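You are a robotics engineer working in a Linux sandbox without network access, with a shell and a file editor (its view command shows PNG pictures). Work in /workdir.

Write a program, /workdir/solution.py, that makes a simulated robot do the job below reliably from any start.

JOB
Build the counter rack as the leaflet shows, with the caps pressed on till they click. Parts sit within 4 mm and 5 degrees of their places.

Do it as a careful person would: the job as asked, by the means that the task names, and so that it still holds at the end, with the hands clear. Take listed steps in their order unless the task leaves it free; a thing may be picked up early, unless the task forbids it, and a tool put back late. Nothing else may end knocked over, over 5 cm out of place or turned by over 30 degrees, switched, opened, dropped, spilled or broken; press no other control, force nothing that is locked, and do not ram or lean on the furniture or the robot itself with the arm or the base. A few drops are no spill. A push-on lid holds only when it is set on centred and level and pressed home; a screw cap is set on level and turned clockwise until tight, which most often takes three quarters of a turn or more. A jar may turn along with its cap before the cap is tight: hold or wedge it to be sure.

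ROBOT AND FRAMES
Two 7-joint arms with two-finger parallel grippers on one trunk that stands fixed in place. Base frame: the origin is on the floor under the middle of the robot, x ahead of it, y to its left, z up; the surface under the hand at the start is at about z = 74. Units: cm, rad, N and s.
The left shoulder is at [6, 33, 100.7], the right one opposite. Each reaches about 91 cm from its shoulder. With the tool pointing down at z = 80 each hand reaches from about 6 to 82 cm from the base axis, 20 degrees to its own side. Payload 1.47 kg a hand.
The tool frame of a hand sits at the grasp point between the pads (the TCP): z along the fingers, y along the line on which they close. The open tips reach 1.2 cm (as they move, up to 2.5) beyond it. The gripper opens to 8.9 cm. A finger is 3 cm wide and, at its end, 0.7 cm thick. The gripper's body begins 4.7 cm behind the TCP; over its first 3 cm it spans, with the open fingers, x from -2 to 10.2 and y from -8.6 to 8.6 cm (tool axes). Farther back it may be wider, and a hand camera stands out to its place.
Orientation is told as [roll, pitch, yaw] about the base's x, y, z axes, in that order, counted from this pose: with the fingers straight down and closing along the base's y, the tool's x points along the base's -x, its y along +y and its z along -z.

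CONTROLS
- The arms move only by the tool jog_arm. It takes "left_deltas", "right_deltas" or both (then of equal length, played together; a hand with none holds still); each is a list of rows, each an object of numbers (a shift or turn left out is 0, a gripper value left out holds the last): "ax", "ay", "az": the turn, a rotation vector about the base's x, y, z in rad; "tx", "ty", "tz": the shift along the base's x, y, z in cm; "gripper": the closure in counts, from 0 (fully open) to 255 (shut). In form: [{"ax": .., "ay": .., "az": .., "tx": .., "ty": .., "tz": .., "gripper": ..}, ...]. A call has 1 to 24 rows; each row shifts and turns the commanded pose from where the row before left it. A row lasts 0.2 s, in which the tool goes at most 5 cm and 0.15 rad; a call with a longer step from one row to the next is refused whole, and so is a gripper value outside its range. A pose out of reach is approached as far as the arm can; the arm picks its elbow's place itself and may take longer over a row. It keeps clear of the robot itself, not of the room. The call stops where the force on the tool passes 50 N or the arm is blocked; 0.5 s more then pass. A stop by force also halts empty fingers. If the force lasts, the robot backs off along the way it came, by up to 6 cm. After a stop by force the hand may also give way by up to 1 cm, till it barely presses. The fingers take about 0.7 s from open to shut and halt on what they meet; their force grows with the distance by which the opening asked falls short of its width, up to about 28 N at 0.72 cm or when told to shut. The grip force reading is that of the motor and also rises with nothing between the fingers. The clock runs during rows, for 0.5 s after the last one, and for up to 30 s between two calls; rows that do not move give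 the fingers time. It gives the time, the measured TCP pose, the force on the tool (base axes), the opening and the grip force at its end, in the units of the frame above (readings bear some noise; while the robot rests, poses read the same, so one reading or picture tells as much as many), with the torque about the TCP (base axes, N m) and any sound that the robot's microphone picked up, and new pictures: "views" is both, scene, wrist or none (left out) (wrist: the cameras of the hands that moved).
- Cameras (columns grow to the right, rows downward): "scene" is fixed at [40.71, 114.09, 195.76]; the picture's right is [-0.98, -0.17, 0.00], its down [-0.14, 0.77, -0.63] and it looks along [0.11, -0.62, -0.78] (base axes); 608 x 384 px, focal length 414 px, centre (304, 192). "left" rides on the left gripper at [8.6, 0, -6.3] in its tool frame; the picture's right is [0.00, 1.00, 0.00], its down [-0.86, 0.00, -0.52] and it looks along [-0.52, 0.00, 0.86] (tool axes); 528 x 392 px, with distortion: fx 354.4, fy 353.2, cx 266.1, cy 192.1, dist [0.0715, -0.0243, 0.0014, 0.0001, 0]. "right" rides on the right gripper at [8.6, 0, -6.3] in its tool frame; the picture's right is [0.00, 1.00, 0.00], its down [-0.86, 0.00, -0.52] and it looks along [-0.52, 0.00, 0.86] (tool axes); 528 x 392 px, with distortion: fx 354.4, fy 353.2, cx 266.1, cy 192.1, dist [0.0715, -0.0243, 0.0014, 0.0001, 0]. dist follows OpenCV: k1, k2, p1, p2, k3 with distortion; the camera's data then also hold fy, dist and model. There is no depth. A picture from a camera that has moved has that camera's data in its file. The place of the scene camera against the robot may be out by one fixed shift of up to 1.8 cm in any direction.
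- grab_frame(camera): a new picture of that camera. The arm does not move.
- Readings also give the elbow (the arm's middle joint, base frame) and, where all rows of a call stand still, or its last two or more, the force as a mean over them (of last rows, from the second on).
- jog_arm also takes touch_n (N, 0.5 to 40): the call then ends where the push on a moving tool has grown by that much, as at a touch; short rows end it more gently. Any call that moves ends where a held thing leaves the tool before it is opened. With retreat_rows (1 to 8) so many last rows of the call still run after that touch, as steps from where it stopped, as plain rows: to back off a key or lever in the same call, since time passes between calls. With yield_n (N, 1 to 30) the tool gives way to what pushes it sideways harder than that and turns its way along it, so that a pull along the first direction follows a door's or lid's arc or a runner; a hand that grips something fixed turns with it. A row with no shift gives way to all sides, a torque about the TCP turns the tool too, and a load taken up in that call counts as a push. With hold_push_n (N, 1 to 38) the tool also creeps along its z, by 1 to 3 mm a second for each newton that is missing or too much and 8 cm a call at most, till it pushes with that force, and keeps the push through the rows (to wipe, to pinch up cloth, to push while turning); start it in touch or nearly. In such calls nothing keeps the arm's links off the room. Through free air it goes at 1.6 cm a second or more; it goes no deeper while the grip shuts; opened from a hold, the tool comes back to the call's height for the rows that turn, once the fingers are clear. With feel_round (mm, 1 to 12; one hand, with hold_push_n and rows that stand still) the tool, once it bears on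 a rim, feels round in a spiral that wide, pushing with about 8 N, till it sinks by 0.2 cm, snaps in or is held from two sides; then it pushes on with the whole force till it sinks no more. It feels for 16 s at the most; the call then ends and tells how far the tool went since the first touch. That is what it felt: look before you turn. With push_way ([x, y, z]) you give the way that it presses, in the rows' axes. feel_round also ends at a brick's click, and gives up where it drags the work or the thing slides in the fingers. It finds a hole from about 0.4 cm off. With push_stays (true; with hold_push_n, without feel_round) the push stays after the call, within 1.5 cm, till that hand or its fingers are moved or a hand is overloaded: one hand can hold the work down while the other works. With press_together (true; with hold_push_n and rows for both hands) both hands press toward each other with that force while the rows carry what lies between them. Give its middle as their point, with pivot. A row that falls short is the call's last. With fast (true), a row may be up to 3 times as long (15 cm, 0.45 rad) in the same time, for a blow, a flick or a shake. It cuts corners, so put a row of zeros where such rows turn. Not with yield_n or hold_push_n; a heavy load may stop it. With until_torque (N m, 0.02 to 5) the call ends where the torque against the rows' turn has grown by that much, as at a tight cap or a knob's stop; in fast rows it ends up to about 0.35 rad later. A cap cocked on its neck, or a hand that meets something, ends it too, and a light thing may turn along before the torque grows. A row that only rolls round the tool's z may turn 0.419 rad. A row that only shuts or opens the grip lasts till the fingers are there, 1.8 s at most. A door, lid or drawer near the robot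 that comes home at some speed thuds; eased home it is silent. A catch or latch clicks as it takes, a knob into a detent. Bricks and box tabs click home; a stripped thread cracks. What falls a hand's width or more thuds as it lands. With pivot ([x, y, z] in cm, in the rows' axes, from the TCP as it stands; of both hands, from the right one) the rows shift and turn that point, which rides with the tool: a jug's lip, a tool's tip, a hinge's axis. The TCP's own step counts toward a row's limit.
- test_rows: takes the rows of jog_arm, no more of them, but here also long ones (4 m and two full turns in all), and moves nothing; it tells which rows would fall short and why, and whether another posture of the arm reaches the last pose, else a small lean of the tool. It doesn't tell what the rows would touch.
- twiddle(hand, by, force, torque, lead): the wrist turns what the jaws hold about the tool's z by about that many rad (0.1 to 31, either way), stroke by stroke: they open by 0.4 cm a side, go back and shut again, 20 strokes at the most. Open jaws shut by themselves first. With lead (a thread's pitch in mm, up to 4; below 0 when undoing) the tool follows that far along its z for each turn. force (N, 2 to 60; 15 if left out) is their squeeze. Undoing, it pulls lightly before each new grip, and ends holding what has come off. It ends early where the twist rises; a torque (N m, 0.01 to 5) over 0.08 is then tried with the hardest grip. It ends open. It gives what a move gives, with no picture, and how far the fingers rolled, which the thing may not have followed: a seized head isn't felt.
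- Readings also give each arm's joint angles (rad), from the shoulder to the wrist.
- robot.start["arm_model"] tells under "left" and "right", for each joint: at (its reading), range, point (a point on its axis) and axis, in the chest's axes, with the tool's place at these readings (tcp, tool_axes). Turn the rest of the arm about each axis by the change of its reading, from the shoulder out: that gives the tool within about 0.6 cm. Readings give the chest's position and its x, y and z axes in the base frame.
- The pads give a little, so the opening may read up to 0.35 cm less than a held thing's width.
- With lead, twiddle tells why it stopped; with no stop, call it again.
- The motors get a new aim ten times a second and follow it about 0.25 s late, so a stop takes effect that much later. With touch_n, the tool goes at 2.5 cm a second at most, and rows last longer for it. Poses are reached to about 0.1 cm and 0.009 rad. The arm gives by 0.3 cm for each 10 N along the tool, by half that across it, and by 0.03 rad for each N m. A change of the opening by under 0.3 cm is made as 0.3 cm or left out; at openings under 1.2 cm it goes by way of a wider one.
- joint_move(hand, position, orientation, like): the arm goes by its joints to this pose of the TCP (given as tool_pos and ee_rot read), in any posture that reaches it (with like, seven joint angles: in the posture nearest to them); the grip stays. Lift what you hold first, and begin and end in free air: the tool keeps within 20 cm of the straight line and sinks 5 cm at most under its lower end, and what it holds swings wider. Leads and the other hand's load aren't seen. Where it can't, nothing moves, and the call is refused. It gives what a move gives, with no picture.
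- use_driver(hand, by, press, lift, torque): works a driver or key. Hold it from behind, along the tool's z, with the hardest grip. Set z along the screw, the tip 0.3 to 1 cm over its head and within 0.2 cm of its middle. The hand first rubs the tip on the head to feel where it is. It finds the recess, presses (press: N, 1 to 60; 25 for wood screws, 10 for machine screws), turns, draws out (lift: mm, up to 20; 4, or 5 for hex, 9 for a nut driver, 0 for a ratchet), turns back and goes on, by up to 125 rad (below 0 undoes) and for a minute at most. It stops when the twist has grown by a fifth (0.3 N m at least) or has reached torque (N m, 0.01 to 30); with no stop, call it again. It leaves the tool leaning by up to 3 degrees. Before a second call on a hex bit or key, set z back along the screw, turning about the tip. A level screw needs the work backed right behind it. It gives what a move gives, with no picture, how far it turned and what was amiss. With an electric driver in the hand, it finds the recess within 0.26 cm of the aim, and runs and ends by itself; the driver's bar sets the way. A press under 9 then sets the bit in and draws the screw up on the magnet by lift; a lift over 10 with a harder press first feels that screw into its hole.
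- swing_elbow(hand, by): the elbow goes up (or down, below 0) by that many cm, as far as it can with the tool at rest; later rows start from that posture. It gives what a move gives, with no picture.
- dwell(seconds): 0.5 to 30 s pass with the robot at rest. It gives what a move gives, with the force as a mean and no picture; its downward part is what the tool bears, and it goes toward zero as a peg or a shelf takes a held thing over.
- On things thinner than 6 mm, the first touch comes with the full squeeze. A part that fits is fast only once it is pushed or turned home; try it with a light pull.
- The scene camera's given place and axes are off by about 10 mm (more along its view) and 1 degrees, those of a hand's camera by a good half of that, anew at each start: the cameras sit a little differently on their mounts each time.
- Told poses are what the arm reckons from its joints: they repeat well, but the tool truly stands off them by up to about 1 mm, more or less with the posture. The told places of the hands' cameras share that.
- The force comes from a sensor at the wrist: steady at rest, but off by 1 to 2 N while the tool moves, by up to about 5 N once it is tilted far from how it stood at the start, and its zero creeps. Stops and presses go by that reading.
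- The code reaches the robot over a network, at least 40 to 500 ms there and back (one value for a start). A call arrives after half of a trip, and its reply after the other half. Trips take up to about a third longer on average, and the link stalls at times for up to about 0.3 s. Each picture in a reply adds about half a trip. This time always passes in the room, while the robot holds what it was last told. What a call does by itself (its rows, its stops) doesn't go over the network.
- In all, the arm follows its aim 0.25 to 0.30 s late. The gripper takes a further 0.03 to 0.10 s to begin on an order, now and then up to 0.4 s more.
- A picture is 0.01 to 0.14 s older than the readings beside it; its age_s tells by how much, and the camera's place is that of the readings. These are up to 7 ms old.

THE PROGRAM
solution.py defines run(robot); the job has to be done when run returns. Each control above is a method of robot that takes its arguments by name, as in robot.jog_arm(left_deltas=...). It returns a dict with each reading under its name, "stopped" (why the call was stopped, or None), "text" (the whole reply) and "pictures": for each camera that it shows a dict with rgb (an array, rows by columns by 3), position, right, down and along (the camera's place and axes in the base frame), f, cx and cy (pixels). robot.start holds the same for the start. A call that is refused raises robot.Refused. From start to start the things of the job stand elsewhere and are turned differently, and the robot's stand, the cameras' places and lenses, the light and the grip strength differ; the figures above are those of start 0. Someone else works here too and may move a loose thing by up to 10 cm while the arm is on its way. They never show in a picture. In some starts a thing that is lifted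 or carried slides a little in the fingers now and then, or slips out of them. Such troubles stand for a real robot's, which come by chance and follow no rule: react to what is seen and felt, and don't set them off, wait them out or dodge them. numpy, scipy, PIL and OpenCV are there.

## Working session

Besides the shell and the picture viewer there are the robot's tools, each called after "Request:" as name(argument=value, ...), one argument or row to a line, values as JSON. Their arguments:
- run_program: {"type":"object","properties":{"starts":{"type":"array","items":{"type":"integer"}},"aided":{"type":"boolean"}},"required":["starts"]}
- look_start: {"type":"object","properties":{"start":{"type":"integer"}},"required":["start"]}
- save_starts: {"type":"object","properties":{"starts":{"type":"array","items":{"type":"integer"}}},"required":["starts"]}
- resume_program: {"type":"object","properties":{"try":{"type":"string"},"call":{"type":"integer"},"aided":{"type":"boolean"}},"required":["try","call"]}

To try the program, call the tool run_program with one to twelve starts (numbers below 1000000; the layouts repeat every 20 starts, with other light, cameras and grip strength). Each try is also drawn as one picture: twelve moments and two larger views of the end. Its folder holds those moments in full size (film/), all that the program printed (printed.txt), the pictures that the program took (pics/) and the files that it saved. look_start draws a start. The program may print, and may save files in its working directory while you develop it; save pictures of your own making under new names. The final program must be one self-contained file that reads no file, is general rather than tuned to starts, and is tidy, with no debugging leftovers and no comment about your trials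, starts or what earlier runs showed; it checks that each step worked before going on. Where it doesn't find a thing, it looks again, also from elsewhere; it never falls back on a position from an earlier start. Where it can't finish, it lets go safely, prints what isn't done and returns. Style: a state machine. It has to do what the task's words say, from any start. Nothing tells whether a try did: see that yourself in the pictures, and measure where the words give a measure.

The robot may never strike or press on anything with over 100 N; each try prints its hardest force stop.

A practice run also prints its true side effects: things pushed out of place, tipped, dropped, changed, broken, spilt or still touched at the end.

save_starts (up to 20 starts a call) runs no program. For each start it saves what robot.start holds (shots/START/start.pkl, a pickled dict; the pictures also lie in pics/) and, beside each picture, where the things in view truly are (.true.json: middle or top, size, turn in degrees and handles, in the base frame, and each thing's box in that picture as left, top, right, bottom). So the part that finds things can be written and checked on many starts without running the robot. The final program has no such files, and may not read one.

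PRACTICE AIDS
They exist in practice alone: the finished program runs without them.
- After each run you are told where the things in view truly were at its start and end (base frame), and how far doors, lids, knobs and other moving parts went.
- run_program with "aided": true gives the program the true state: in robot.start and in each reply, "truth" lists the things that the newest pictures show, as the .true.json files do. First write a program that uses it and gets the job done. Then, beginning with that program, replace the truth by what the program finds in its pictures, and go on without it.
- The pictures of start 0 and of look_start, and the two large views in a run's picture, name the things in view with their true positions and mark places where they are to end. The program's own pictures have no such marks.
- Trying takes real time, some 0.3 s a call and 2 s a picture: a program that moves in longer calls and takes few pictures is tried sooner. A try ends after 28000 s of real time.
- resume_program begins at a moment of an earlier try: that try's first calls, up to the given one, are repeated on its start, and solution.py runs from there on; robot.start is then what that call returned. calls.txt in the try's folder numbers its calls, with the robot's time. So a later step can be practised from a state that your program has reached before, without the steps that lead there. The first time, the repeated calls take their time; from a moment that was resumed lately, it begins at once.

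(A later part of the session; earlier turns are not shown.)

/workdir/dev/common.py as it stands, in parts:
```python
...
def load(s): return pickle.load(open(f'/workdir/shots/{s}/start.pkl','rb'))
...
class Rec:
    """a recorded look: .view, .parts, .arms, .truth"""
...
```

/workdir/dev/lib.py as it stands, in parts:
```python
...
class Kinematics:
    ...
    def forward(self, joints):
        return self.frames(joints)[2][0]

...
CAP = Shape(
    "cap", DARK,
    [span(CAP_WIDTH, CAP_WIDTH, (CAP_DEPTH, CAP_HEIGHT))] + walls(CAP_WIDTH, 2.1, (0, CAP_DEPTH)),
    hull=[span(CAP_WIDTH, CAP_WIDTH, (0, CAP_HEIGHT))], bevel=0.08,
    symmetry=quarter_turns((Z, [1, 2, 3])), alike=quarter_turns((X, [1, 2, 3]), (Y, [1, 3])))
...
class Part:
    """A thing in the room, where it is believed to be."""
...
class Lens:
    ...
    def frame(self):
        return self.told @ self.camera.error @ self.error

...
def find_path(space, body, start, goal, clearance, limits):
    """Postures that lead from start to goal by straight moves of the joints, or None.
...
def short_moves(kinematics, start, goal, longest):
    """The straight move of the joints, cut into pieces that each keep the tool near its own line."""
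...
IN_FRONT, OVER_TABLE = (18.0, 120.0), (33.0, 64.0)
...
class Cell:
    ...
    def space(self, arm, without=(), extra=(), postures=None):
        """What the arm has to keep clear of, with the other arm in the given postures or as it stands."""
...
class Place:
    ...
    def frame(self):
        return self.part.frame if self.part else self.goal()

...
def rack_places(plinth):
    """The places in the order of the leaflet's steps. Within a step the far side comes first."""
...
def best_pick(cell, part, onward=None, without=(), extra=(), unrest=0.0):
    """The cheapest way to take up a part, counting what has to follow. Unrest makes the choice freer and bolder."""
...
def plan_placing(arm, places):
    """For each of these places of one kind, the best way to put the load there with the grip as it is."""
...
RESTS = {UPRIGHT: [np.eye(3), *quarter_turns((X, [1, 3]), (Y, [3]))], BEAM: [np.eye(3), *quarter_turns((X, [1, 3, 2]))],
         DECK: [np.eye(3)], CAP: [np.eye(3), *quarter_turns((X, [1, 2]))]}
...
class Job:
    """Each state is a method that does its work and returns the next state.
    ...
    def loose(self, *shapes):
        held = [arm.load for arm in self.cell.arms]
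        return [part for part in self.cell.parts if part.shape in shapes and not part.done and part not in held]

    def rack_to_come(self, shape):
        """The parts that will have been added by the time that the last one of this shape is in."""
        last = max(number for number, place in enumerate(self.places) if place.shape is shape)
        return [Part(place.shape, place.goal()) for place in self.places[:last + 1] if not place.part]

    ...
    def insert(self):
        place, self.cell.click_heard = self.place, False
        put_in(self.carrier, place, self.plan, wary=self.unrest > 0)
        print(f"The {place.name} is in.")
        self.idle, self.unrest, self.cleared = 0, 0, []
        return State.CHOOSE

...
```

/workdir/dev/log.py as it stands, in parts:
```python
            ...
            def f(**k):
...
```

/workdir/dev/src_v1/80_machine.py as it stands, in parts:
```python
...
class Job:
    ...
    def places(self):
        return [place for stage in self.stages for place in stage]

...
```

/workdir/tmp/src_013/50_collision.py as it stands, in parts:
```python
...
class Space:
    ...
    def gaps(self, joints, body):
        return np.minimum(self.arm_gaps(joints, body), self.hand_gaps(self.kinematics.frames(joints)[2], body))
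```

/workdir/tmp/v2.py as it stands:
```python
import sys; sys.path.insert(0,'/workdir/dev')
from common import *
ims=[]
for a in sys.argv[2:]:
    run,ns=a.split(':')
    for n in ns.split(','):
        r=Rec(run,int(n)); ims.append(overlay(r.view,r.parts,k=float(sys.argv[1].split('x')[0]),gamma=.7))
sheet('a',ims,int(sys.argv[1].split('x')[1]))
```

```bash
cd /workdir; cat tmp/m1.py; cat > tmp/pl.py <<'E'
import sys,glob,pickle,numpy as np
run=sys.argv[1]; last=None
for n in sorted(int(f.split('/')[-1][:-4]) for f in glob.glob(f'runs/{run}/rec/*.pkl')):
    for t in pickle.load(open(f'runs/{run}/rec/{n}.pkl','rb'))['truth'] or []:
        if t['name']=='rack plinth' and (t['centre'],t['yaw'])!=last: last=(t['centre'],t['yaw']); print(n,last)
E
for s in 21 23 27 34; do python3 tmp/pl.py 014_start$s; done; dev/sl 014_start23 211 330 150 " move | load | jog"; sed -n '200,201p;211,212p' runs/014_start23/calls.txt | cut -c1-600
```

```text
import sys,glob,pickle,os,numpy as np
for run in sys.argv[1:]:
    known=[]; out=[]
    ns=sorted(int(os.path.basename(f)[:-4]) for f in glob.glob(f'runs/{run}/rec/*.pkl'))
    for n in ns:
        d=pickle.load(open(f'runs/{run}/rec/{n}.pkl','rb'))
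        for t in d['truth'] or []:
            c=np.array(t['centre'])
            if c[2]>(87.5 if 'leaf' in t['name'] else 86.2 if 'upright' in t['name'][5:] else 77): continue
            k=[x for x in known if x[0]==t['name'] and np.linalg.norm(x[1]-c)<0.6]
            if not k:
                known.append([t['name'],c,n])
                if n>34 and not (abs(c[2]-85.9)<.2 and 'upright' in t['name']): out.append((n,t['name'],t['centre'],t['yaw'],t['tilt']))
    print(run,out)
5 ([66.0, 0.0, 75.9], -90.0)
5 ([71.0, 0.0, 75.9], -90.0)
636 ([71.2, -0.5, 75.9], -87.0)
18 ([66.0, -10.0, 75.9], -90.0)
3 ([66.0, 0.0, 75.9], -90.0)
211 !! HAND_OVER the left arm did not get to its posture sup .77 n 132
211 handover from right at [9.23 0 1.23] z [-.71 0 -.71] y [0 1. 0]
223 work [-.04 -.05 -.08] [-.1 .3 .1] err [-.08 -.06 -.07] tilt 13.3/13
230 handover from left at [-9.51 0 -.87] z [.87 0 .5] y [0 1. 0]
241 work [0 -.04 -.09] [.3 .7 -.4] err [-.07 -.2 0] tilt 42.2/42
249 handover from right at [8.87 0 -1.51] z [-.5 0 .87] y [0 -1. 0]
260 work [.14 -.08 -.17] [-.5 -.5 .3] err [-.01 -.09 -.03] tilt 21.7/159
268 handover from left at [-9.51 0 .87] z [.87 0 -.5] y [0 1. 0]
278 work [-.1 -.06 .04] [0 -.4 .9] err [-.07 -.13 .14] tilt 63.2/117
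288 handover from right at [1.59 1.54 0] z [.26 -.97 0] y [0 0 1.]
297 work [-.07 -.01 -.07] [.4 .2 -.3] err [-.07 -.06 .04] tilt 80.9/81
306 put left lower far beam [77.35 -.08 81.2] cost 5.9 drop 1.2 z [.96 .26 0]
317 REFUSED joint_move it found no way there; nothing moved
318 REFUSED joint_move it found no way there; nothing moved
318 REFUSED joint_move it found no way there; nothing moved
319 REFUSED joint_move it found no way there; nothing moved
320 REFUSED joint_move it found no way there; nothing moved
320 REFUSED joint_move it found no way there; nothing moved
320 REFUSED joint_move it found no way there; nothing moved
320 REFUSED joint_move it found no way there; nothing moved
320 REFUSED joint_move it found no way there; nothing moved
320 REFUSED joint_move it found no way there; nothing moved
320 REFUSED joint_move it found no way there; nothing moved
321 REFUSED joint_move it found no way there; nothing moved
322 REFUSED joint_move it found no way there; nothing moved
322 REFUSED joint_move it found no way there; nothing moved
326 work [.03 .18 .06] [.1 -.8 .2] err [-.09 -.18 .02] tilt .8/0 err [-.08 -.17 .05] tilt .1/0
200 422.4 s joint_move
201 425.9 s joint_move
211 445.3 s joint_move
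212 447.5 s joint_move
```

```bash
cd /workdir; dev/sl 014_start23 583 640 190 " load "; dev/sl 014_start23 306 326 150 
```

```text
583 work [-.04 -.03 .01] [-.2 -1. 0] err [-.13 -.18 .1] tilt .9/1 err [-.03 -.19 .01] tilt .2/0
584 jog L [.07 .05 0 0 .02 0] -> [71.75 -10.73 97.71] F [.1 .5 -2.6] op .32 
585 jog L [0 0 -1.87] -> [71.8 -10.73 96.21] F [0 1. -1.] op .32 STOP stopped in row 7 (left hand) 
585 REFUSED joint_move it found no way there; nothing moved
586 move R -> [57.23 5.88 120.32] F [-1.1 .1 1.2] op 1.51 
586 REFUSED joint_move it found no way there; nothing moved
587 move R -> [56.84 5.63 119.75] F [-1.1 .4 1.2] op 1.51 
587 REFUSED joint_move it found no way there; nothing moved
588 move R -> [56.67 6.1 121.3] F [-1.2 .4 .7] op 1.51 
590 move R -> [58.65 -13.63 140.99] F [-1.2 .7 .8] op 1.51 
591 move R -> [66.01 -24.77 132.12] F [-1.1 1.3 .4] op 1.51 
592 move R -> [61.84 -22.82 99.65] F [-.9 1.2 .5] op 1.51 
593 faint beam [77.48 -.32 91.83] [589, 593] sup .00 n 0 
594 work [-.15 -.03 .36] [1.6 2. .7] err [-.14 -.23 .46] tilt 2.5/0 err [-.02 -.16 .05] tilt .1/0
594 settle False height -.02 -> .32 to end [.07 .04 -.32] [-1.5 -2. -.6]
595 jog L [-.07 -.01 1.58] -> [71.65 -10.77 97.83] F [0 .9 -2.8] op .32 
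596 move R -> [69.34 -25.38 126.86] F [-1.2 1. .6] op 1.51 
597 move R -> [44.52 5.67 133.91] F [-.6 .2 0] op 1.51 
598 move R -> [57.81 4.92 120.69] F [-1.2 .2 1.] op 1.51 
600 move R -> [59.37 -1.77 128.47] F [-.8 .7 1.4] op 1.51 
601 move R -> [63.84 -18.16 127.91] F [-1.3 .5 1.3] op 1.51 
602 move R -> [69.32 -22.24 117.81] F [-1.1 .5 .4] op 1.51 
603 faint beam [77.52 -.29 91.84] [599, 603] sup .00 n 0 
604 work [.13 .08 -.38] [-1.6 -1.6 -.5] err [-.06 -.13 .1] tilt .6/0 err [.01 -.22 .03] tilt .1/0
605 jog L [.01 -.01 -.06 0 -.01 -.01] -> [71.76 -10.74 97.67] F [.2 .8 -2.2] op .32 
606 jog L [0 0 -1.86] -> [71.69 -10.71 96.18] F [.3 1. .2] op .32 STOP stopped in row 7 (left hand) 
608 move R -> [58.33 -10.42 132.86] F [-.5 .3 .6] op 1.51 
609 move R -> [55.78 4.3 121.5] F [-1. .2 1.1] op 1.51 
610 faint beam [77.5 -.33 91.84] [607, 610] sup .00 n 0 
611 work [.08 .01 .02] [-.3 1.3 -.3] err [-.08 -.1 .17] tilt 1.6/0 err [0 -.22 .04] tilt .1/0
611 settle True height .01 -> .02 to end [.02 -.03 -.02] [.3 -1.5 -.1]
612 jog L G214 -> [71.71 -10.73 96.18] F [.2 .8 0] op 1.39 
613 jog L [-2.56 -.14 3.07] -> [69.15 -10.8 99.21] F [.3 .9 -.4] op 1.39 
615 seated [614, 615] [.15 .03 -.3] [-1.1 1. -.4] misfit .64 err [.08 -.07 -.16] tilt 1.5/0
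616 move R -> [61.98 -19.45 132.42] F [-1.3 .2 .9] op 1.51 
617 move R -> [69.04 -21.02 118.64] F [-1.2 0 .9] op 1.51 
618 seated [614, 615, 618] [0 .06 -.11] [-.4 -.1 0] misfit .20 err [-.08 -.1 .03] tilt .4/0
619 jog L [0 0 2.45] -> [69.12 -10.85 101.71] F [.2 .7 -.1] op 1.39 
619 pick left cap [51.14 -1.8 74.9] cost 3.5 at [-1.09 0 2.89] z [.5 0 -.87] y [0 -1. 0] 2.7
620 move L -> [62.02 -.23 105.63] F [.3 .8 0] op 1.39 
621 move L -> [46.02 -1.76 83.73] F [.4 .4 -.5] op 1.39 
622 jog L G74 -> [46.09 -1.77 83.84] F [.3 .9 -.2] op 6.32 
623 loose cap [0 .02 0] [0 0 0] sup .72 n 16 err [-.07 -.07 0] tilt .0/0
624 jog L [1.6 0 -2.77] -> [47.7 -1.74 81.03] F [.3 .4 -.1] op 6.32 
625 jog L [2.4 -.03 -4.16] -> [50.05 -1.84 76.96] F [.1 .8 -.4] op 6.32 
626 jog L G255 -> [50.04 -1.85 76.95] F [.2 1. 2.1] op 2.69 
627 jog L [0 0 4.5] -> [50.1 -1.8 81.4] F [.3 .4 -.4] op 2.69 
627 put left cap of the far left upright [77.52 13.25 95.4] cost 2.6 drop .0 z [.5 -.01 -.87]
628 move L -> [57.73 -16.93 109.81] F [.1 1. -.5] op 2.69 
629 move L -> [70.13 -1.94 107.28] F [.2 .7 -.6] op 2.69 
630 move L -> [76.48 13.11 104.39] F [.1 .4 -.3] op 2.69 
631 jog L [0 0 -3.9] -> [76.48 13.1 100.41] F [0 .7 -.2] op 2.69 
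632 move R -> [76.96 -29.76 110.33] F [-1.6 1. 1.4] op 1.51 
633 move R -> [55.1 -49.39 102.55] F [.1 .4 -.9] op 1.51 
634 move R -> [55.61 7.47 99.76] F [-1.3 1.4 .4] op 1.6 
635 move R -> [54.9 12.37 96.91] F [-.7 1.8 -.2] op 1.6 
637 move R -> [53.07 -8.59 90.33] F [.1 .2 -.4] op 1.6 
638 move R -> [45.93 -5.01 93.64] F [-.4 -.7 .1] op 1.6 
639 move R -> [70.34 -.9 104.52] F [-1.4 .9 .8] op 1.6 
640 faint plinth [70.89 -.4 75.9] [636, 640] sup .00 n 0 
306 jog R [-1.68 -4.57 6.35] -> [41.86 -8. 112.5] F [-1.3 .4 .5] op 3.37 
306 put left lower far beam [77.35 -.08 81.2] cost 5.9 drop 1.2 z [.96 .26 0]
307 move L -> [53.64 5.79 117.06] F [-.2 .4 -1.2] op 2.19 
308 move L -> [69.08 23.7 117.42] F [-.6 .7 -1.] op 2.19 
309 move L -> [78.22 34.45 123.31] F [-.3 .8 -.6] op 2.19 
310 move R -> [59.65 -12.77 126.97] F [-1.4 1.8 .8] op 3.32 
311 move R -> [64.99 -39.9 135.25] F [-.6 1. -.7] op 3.32 
312 move R -> [51.17 -61.27 124.93] F [.2 .3 -1.] op 3.37 
313 move R -> [34.23 -56.05 111.49] F [-.5 -.4 0] op 3.37 
314 move L -> [71.59 1.64 100.65] F [0 .9 -1.] op 2.19 
315 move R -> [63.5 -7.41 117.27] F [-1.4 .5 1.] op 3.32 
316 jog R G212 -> [63.45 -7.49 117.32] F [-1.3 .6 1.2] op 1.51 
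317 REFUSED joint_move it found no way there; nothing moved
318 move R -> [59.72 -4.16 115.37] F [-1.3 .7 1.] op 1.56 
318 REFUSED joint_move it found no way there; nothing moved
318 REFUSED joint_move it found no way there; nothing moved
319 move R -> [58.91 -3.48 115.19] F [-1.2 .3 1.] op 1.56 
319 REFUSED joint_move it found no way there; nothing moved
320 move R -> [58.56 -3.15 115.05] F [-1.6 .5 1.] op 1.56 
320 REFUSED joint_move it found no way there; nothing moved
320 REFUSED joint_move it found no way there; nothing moved
320 REFUSED joint_move it found no way there; nothing moved
320 REFUSED joint_move it found no way there; nothing moved
320 REFUSED joint_move it found no way there; nothing moved
320 REFUSED joint_move it found no way there; nothing moved
320 REFUSED joint_move it found no way there; nothing moved
321 move R -> [56.81 -.55 120.68] F [-1.3 .8 1.2] op 1.56 
321 REFUSED joint_move it found no way there; nothing moved
322 move R -> [56.09 .43 118.99] F [-1.2 .6 .8] op 1.51 
322 REFUSED joint_move it found no way there; nothing moved
322 REFUSED joint_move it found no way there; nothing moved
323 move R -> [60.73 -5.28 122.64] F [-1.3 .5 .7] op 1.51 
324 move R -> [57.42 -2.42 127.72] F [-1.1 .6 .6] op 1.56 
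325 load [317, 325] [-.06 -.01 .13] [.1 -.6 0] sup .83 n 171
326 work [.03 .18 .06] [.1 -.8 .2] err [-.09 -.18 .02] tilt .8/0 err [-.08 -.17 .05] tilt .1/0
```

```bash
cd /workdir; cat >> dev/common.py <<'E'
def job_snap(run,n):
    """a Job with the beliefs of a state snapshot"""
    import lib as L
    d=pickle.load(open(f'/workdir/runs/{run}/snap/{n}.pkl','rb'))
    class R: start=load(int(run.split('start')[1])%20); Refused=Exception
    job=L.Job(R()); cell=job.cell; cell.unseen=[]
    SH={x.name:x for x in (L.PLINTH,L.UPRIGHT,L.BEAM,L.DECK,L.CAP,L.HOLDER,L.LEAFLET)}
    cell.parts=[L.Part(SH[nm],f,dn) for nm,f,dn in d['parts']]; job.places=L.rack_places(cell.parts[0])
    for pl,k in zip(job.places,d['places']): pl.part=None if k is None else cell.parts[k]
    for pl in job.places[-4:]: pl.clicked=bool(pl.part)
    for a in cell.arms:
        e=d['arms'][a.name]; a.tool,a.opening,a.joints,a.grip,a.pinch=e['tool'],e['opening'],e['joints'],e['grip'],e['pinch']; a.aim=a.tool
        a.load=None if e['load'] is None else cell.parts[e['load']]
    return job
E
cat > tmp/b1.py <<'E'
import sys; sys.path.insert(0,'/workdir/dev')
from common import *; import lib as L; from lib import *
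np.set_printoptions(precision=2,suppress=True,linewidth=200)
j=job_snap('014_start23',627); a=j.carrier; plan=plan_placing(a,[j.place])[0]
sp=j.cell.space(a); path=find_path(sp,a.body,a.joints,plan.joints,2.8,OVER_TABLE); q=a.joints; print(q)
for p in path:
    for piece in short_moves(a.kinematics,q,p,1.5):
        Q=np.linspace(q,piece,12); print(piece,a.kinematics.forward(piece)[:3,3],sp.gaps(Q,a.body)); q=piece
print('right',j.cell.arms[1].joints,Rec('014_start23',636).arms['right']['joints'])
j=job_snap('014_start23',27)
for c in j.loose(CAP): 
    p=best_pick(j.cell,c,None,j.loose(*RESTS),j.rack_to_come(CAP)); print(c.centre,p.cost,p.arm.name,p.tool[:3,2],(c.frame@p.tool)[:3,2])
E
python3 tmp/b1.py; sed -n '627,640p' runs/014_start23/calls.txt; cat dev/src/50_collision.py | sed -n 60,137p
```

```text
[ 0.87  0.38 -0.18  2.15 -0.91  0.33  1.53]
[ 0.96  0.32 -0.19  1.63 -0.63  0.41  1.84] [ 57.62 -16.95 109.73] [2.62 4.   4.   4.   4.   4.   4.   3.7  4.   4.   4.   4.  ]
[ 0.71  0.44 -0.2   1.46 -0.33  0.61  1.06] [ 69.98  -1.99 107.33] [4. 4. 4. 4. 4. 4. 4. 4. 4. 4. 4. 4.]
[ 0.46  0.55 -0.21  1.28 -0.04  0.82  0.29] [ 76.42  13.18 104.35] [4. 4. 4. 4. 4. 4. 4. 4. 4. 4. 4. 4.]
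right [-0.04  0.41 -0.06  1.13  0.83  1.44 -0.68] [ 0.83  0.6   0.25  1.94 -2.22  1.5   2.56]
[51.14 -1.8  74.9 ] 26.273497868080717 left [ 0.  0. -1.] [-0. -0. -1.]
[56.27 -0.24 74.9 ] 26.79420336069215 right [ 0.26 -0.   -0.97] [ 0.26 -0.03 -0.97]
[55.24 -7.39 74.9 ] 26.411898157182797 right [-0.  0. -1.] [ 0.  0. -1.]
[87.36  2.11 74.9 ] inf left [ 0.  0. -1.] [-0. -0. -1.]
627 1264.1 s jog_arm
628 1266.0 s joint_move
629 1268.0 s joint_move
630 1269.9 s joint_move
631 1272.3 s jog_arm
632 1275.5 s joint_move
633 1277.8 s joint_move
634 1283.3 s joint_move
635 1285.2 s joint_move
636 1285.5 s grab_frame
637 1288.1 s joint_move
638 1290.3 s joint_move
639 1292.7 s joint_move
640 1293.0 s grab_frame
    if len(frames) > 200 or not len(frames):
        return np.concatenate([np.zeros(0), *(body_gaps(frames[k:k + 200], body, things) for k in range(0, len(frames), 200))])
    centres = np.einsum("nij,bj->nbi", frames[:, :3, :3], body.centres) + frames[:, None, :3, 3]
    gaps, radii = np.full(len(frames), FAR), norm(body.halves)
    things = near(things, centres.reshape(-1, 3), radii.max() + FAR)
    if len(things.centres):
        rough = point_gaps(centres.reshape(-1, 3), things).reshape(len(frames), len(radii), -1)
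        limit = np.minimum(gaps, (rough - body.halves.min(1)[:, None]).min((1, 2)))
        n, b, m = np.nonzero(rough - radii[:, None] < np.maximum(limit, 0)[:, None, None])
        own = Solid(centres[n, b], frames[n, :3, :3] @ body.axes[b], body.halves[b])
        np.minimum.at(gaps, n, box_gaps(own, Solid(*(column[m] for column in things))))
    return gaps


def hand_boxes(opening, widest=None):
    return np.vstack([grown(PALM, 0.25), finger_boxes(opening, widest)])


def hand_solid(opening, widest=None):
    return solid(pose(), hand_boxes(opening, widest))


LINK_RADII = np.array([10.0, 7.5, 7.0, 7.0, 7.0, 7.0, 7.0, 6.3, 5.5, 5.0, 4.6, 4.8, 5.0, 5.2, 4.4, 4.4, 4.6, 5.2])
MOVING_BALLS, FORE_BALLS, BODY_BALLS = slice(2, None), slice(9, None), slice(0, 12)


def link_balls(points, axes, tools):
    """Centres of balls that enclose the arm from the shoulder to the gripper's flange."""
    shoulder, elbow, wrist, hinge = points[:, 0], points[:, 3], points[:, 4], axes[:, 5]
    upper = axes[:, 2] * dot(axes[:, 2], elbow - shoulder)[:, None]
    fore = axes[:, 4] * dot(axes[:, 4], wrist - elbow)[:, None]
    tcp, approach = tools[:, :3, 3], tools[:, :3, 2]
    return np.stack([shoulder, shoulder + 0.3 * upper, shoulder + 0.55 * upper, shoulder + 0.8 * upper,
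                     elbow + 4 * axes[:, 3], elbow - 4 * axes[:, 3], (elbow + wrist) / 2 - 0.41 * fore,
                     wrist - 0.72 * fore, wrist - 0.56 * fore, wrist - 0.41 * fore - 2 * hinge,
                     wrist - 0.28 * fore - 5 * hinge, wrist - 0.14 * fore - 7 * hinge, wrist - 7 * hinge, wrist,
                     tcp - 18 * approach, tcp - 22 * approach, tcp - 26.5 * approach,
                     (wrist + tcp - 23.5 * approach) / 2], 1)


class Space:
    """The room as one arm meets it: the table, the things, the trunk and the other arm."""

    ARM_MARGIN = 0.7

    def __init__(self, kinematics, things, balls, radii):
        self.kinematics, self.things, self.balls, self.radii = kinematics, things, balls, radii

    def hand_gaps(self, tools, body):
        return np.minimum(body_gaps(tools, body, self.things), table_gaps(tools, body))

    def arm_gaps(self, joints, body):
        """Least distance of the arm from everything, and of the hand and its load from the robot."""
        gaps = [self.batch_gaps(joints[k:k + 200], body) for k in range(0, len(joints), 200)]
        return np.concatenate([np.zeros(0), *gaps])

    def batch_gaps(self, joints, body):
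        points, axes, tools = self.kinematics.frames(joints)
        centres = link_balls(points, axes, tools)
        moving, radii = centres[:, MOVING_BALLS], LINK_RADII[MOVING_BALLS] + self.ARM_MARGIN
        gaps = np.minimum(FAR, (moving[..., 2] - radii).min(1) - TABLE)
        things = near(self.things, moving.reshape(-1, 3), radii.max() + FAR)
        if len(things.centres):
            apart = point_gaps(moving.reshape(-1, 3), things).min(1).reshape(len(tools), -1)
            gaps = np.minimum(gaps, (apart - radii).min(1))
        apart = cdist(moving.reshape(-1, 3), self.balls) - self.radii
        gaps = np.minimum(gaps, (apart.min(1).reshape(len(tools), -1) - radii).min(1))
        folded = norm(centres[:, FORE_BALLS, None] - centres[:, None, :2]) - LINK_RADII[:2]
        gaps = np.minimum(gaps, (folded.min(2) - LINK_RADII[FORE_BALLS]).min(1))
        others = np.concatenate([np.broadcast_to(self.balls, (len(tools),) + self.balls.shape), centres[:, BODY_BALLS]], 1)
        local = (others - tools[:, None, :3, 3]) @ tools[:, :3, :3]
        reach = np.r_[self.radii, LINK_RADII[BODY_BALLS]]
        posture, ball = np.nonzero(norm(local) - reach < (norm(body.centres) + norm(body.halves)).max() + FAR)
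        np.minimum.at(gaps, posture, point_gaps(local[posture, ball], body).min(1) - reach[ball])
        return gaps

    def gaps(self, joints, body):
        return np.minimum(self.arm_gaps(joints, body), self.hand_gaps(self.kinematics.frames(joints)[2], body))
```

```bash
cd /workdir; cat > tmp/b1.py <<'E'
import sys; sys.path.insert(0,'/workdir/dev')
from common import *; import lib as L; from lib import *
np.set_printoptions(precision=2,suppress=True,linewidth=200)
j=job_snap('014_start23',627); l,a=j.cell.arms; r=Rec('014_start23',636)
l.joints,l.tool=r.arms['left']['joints'],r.arms['left']['tool']; l.load.frame=l.tool@l.grip
goal=r.arms['right']['joints']
sp=j.cell.space(a)
for cl in (2.8,1.2):
  path=find_path(sp,a.body,a.joints,goal,cl,IN_FRONT); q=a.joints; print(q)
  for p in path or []:
    for piece in short_moves(a.kinematics,q,p,2.6):
        Q=np.linspace(q,piece,12); print(piece,a.kinematics.forward(piece)[:3,3],sp.gaps(Q,a.body),np.abs(piece-q).max()); q=piece
E
python3 tmp/b1.py; python3 tmp/v2.py 1.2x2 014_start23:618,623,636,640
```

```text
[-0.04  0.41 -0.06  1.13  0.83  1.44 -0.68]
[ 0.25  0.46  0.14  1.71 -0.42  1.75  1.06] [ 46.52 -27.75  89.95] [4.   4.   4.   4.   4.   4.   4.   4.   4.   4.   3.59 3.19] 1.742783296387671
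[ 0.53  0.52  0.34  2.3  -1.67  2.05  2.8 ] [ 50.08 -21.41  95.59] [3.19 4.   4.   4.   4.   4.   4.   4.   4.   4.   4.   4.  ] 1.7427832963876708
[ 0.83  0.6   0.25  1.94 -2.22  1.5   2.56] [54.9  12.38 96.93] [4. 4. 4. 4. 4. 4. 4. 4. 4. 4. 4. 4.] 0.5515113249585513
[-0.04  0.41 -0.06  1.13  0.83  1.44 -0.68]
[ 0.28  0.37  0.04  1.54 -0.24  1.47  0.49] [ 57.35 -22.48  97.01] [4.   4.   4.   4.   4.   4.   4.   4.   4.   4.   3.89 3.12] 1.1740282234760506
[ 0.59  0.32  0.13  1.96 -1.31  1.5   1.67] [ 57.74 -18.68  98.75] [3.12 2.94 3.   2.94 2.83 2.7  2.92 3.18 2.94 2.63 3.26 3.27] 1.1740282234760506
[ 0.83  0.6   0.25  1.94 -2.22  1.5   2.56] [54.9  12.38 96.93] [3.27 3.   2.02 1.59 2.16 1.91 1.94 2.05 2.46 3.37 4.   4.  ] 0.9078115163248561
```

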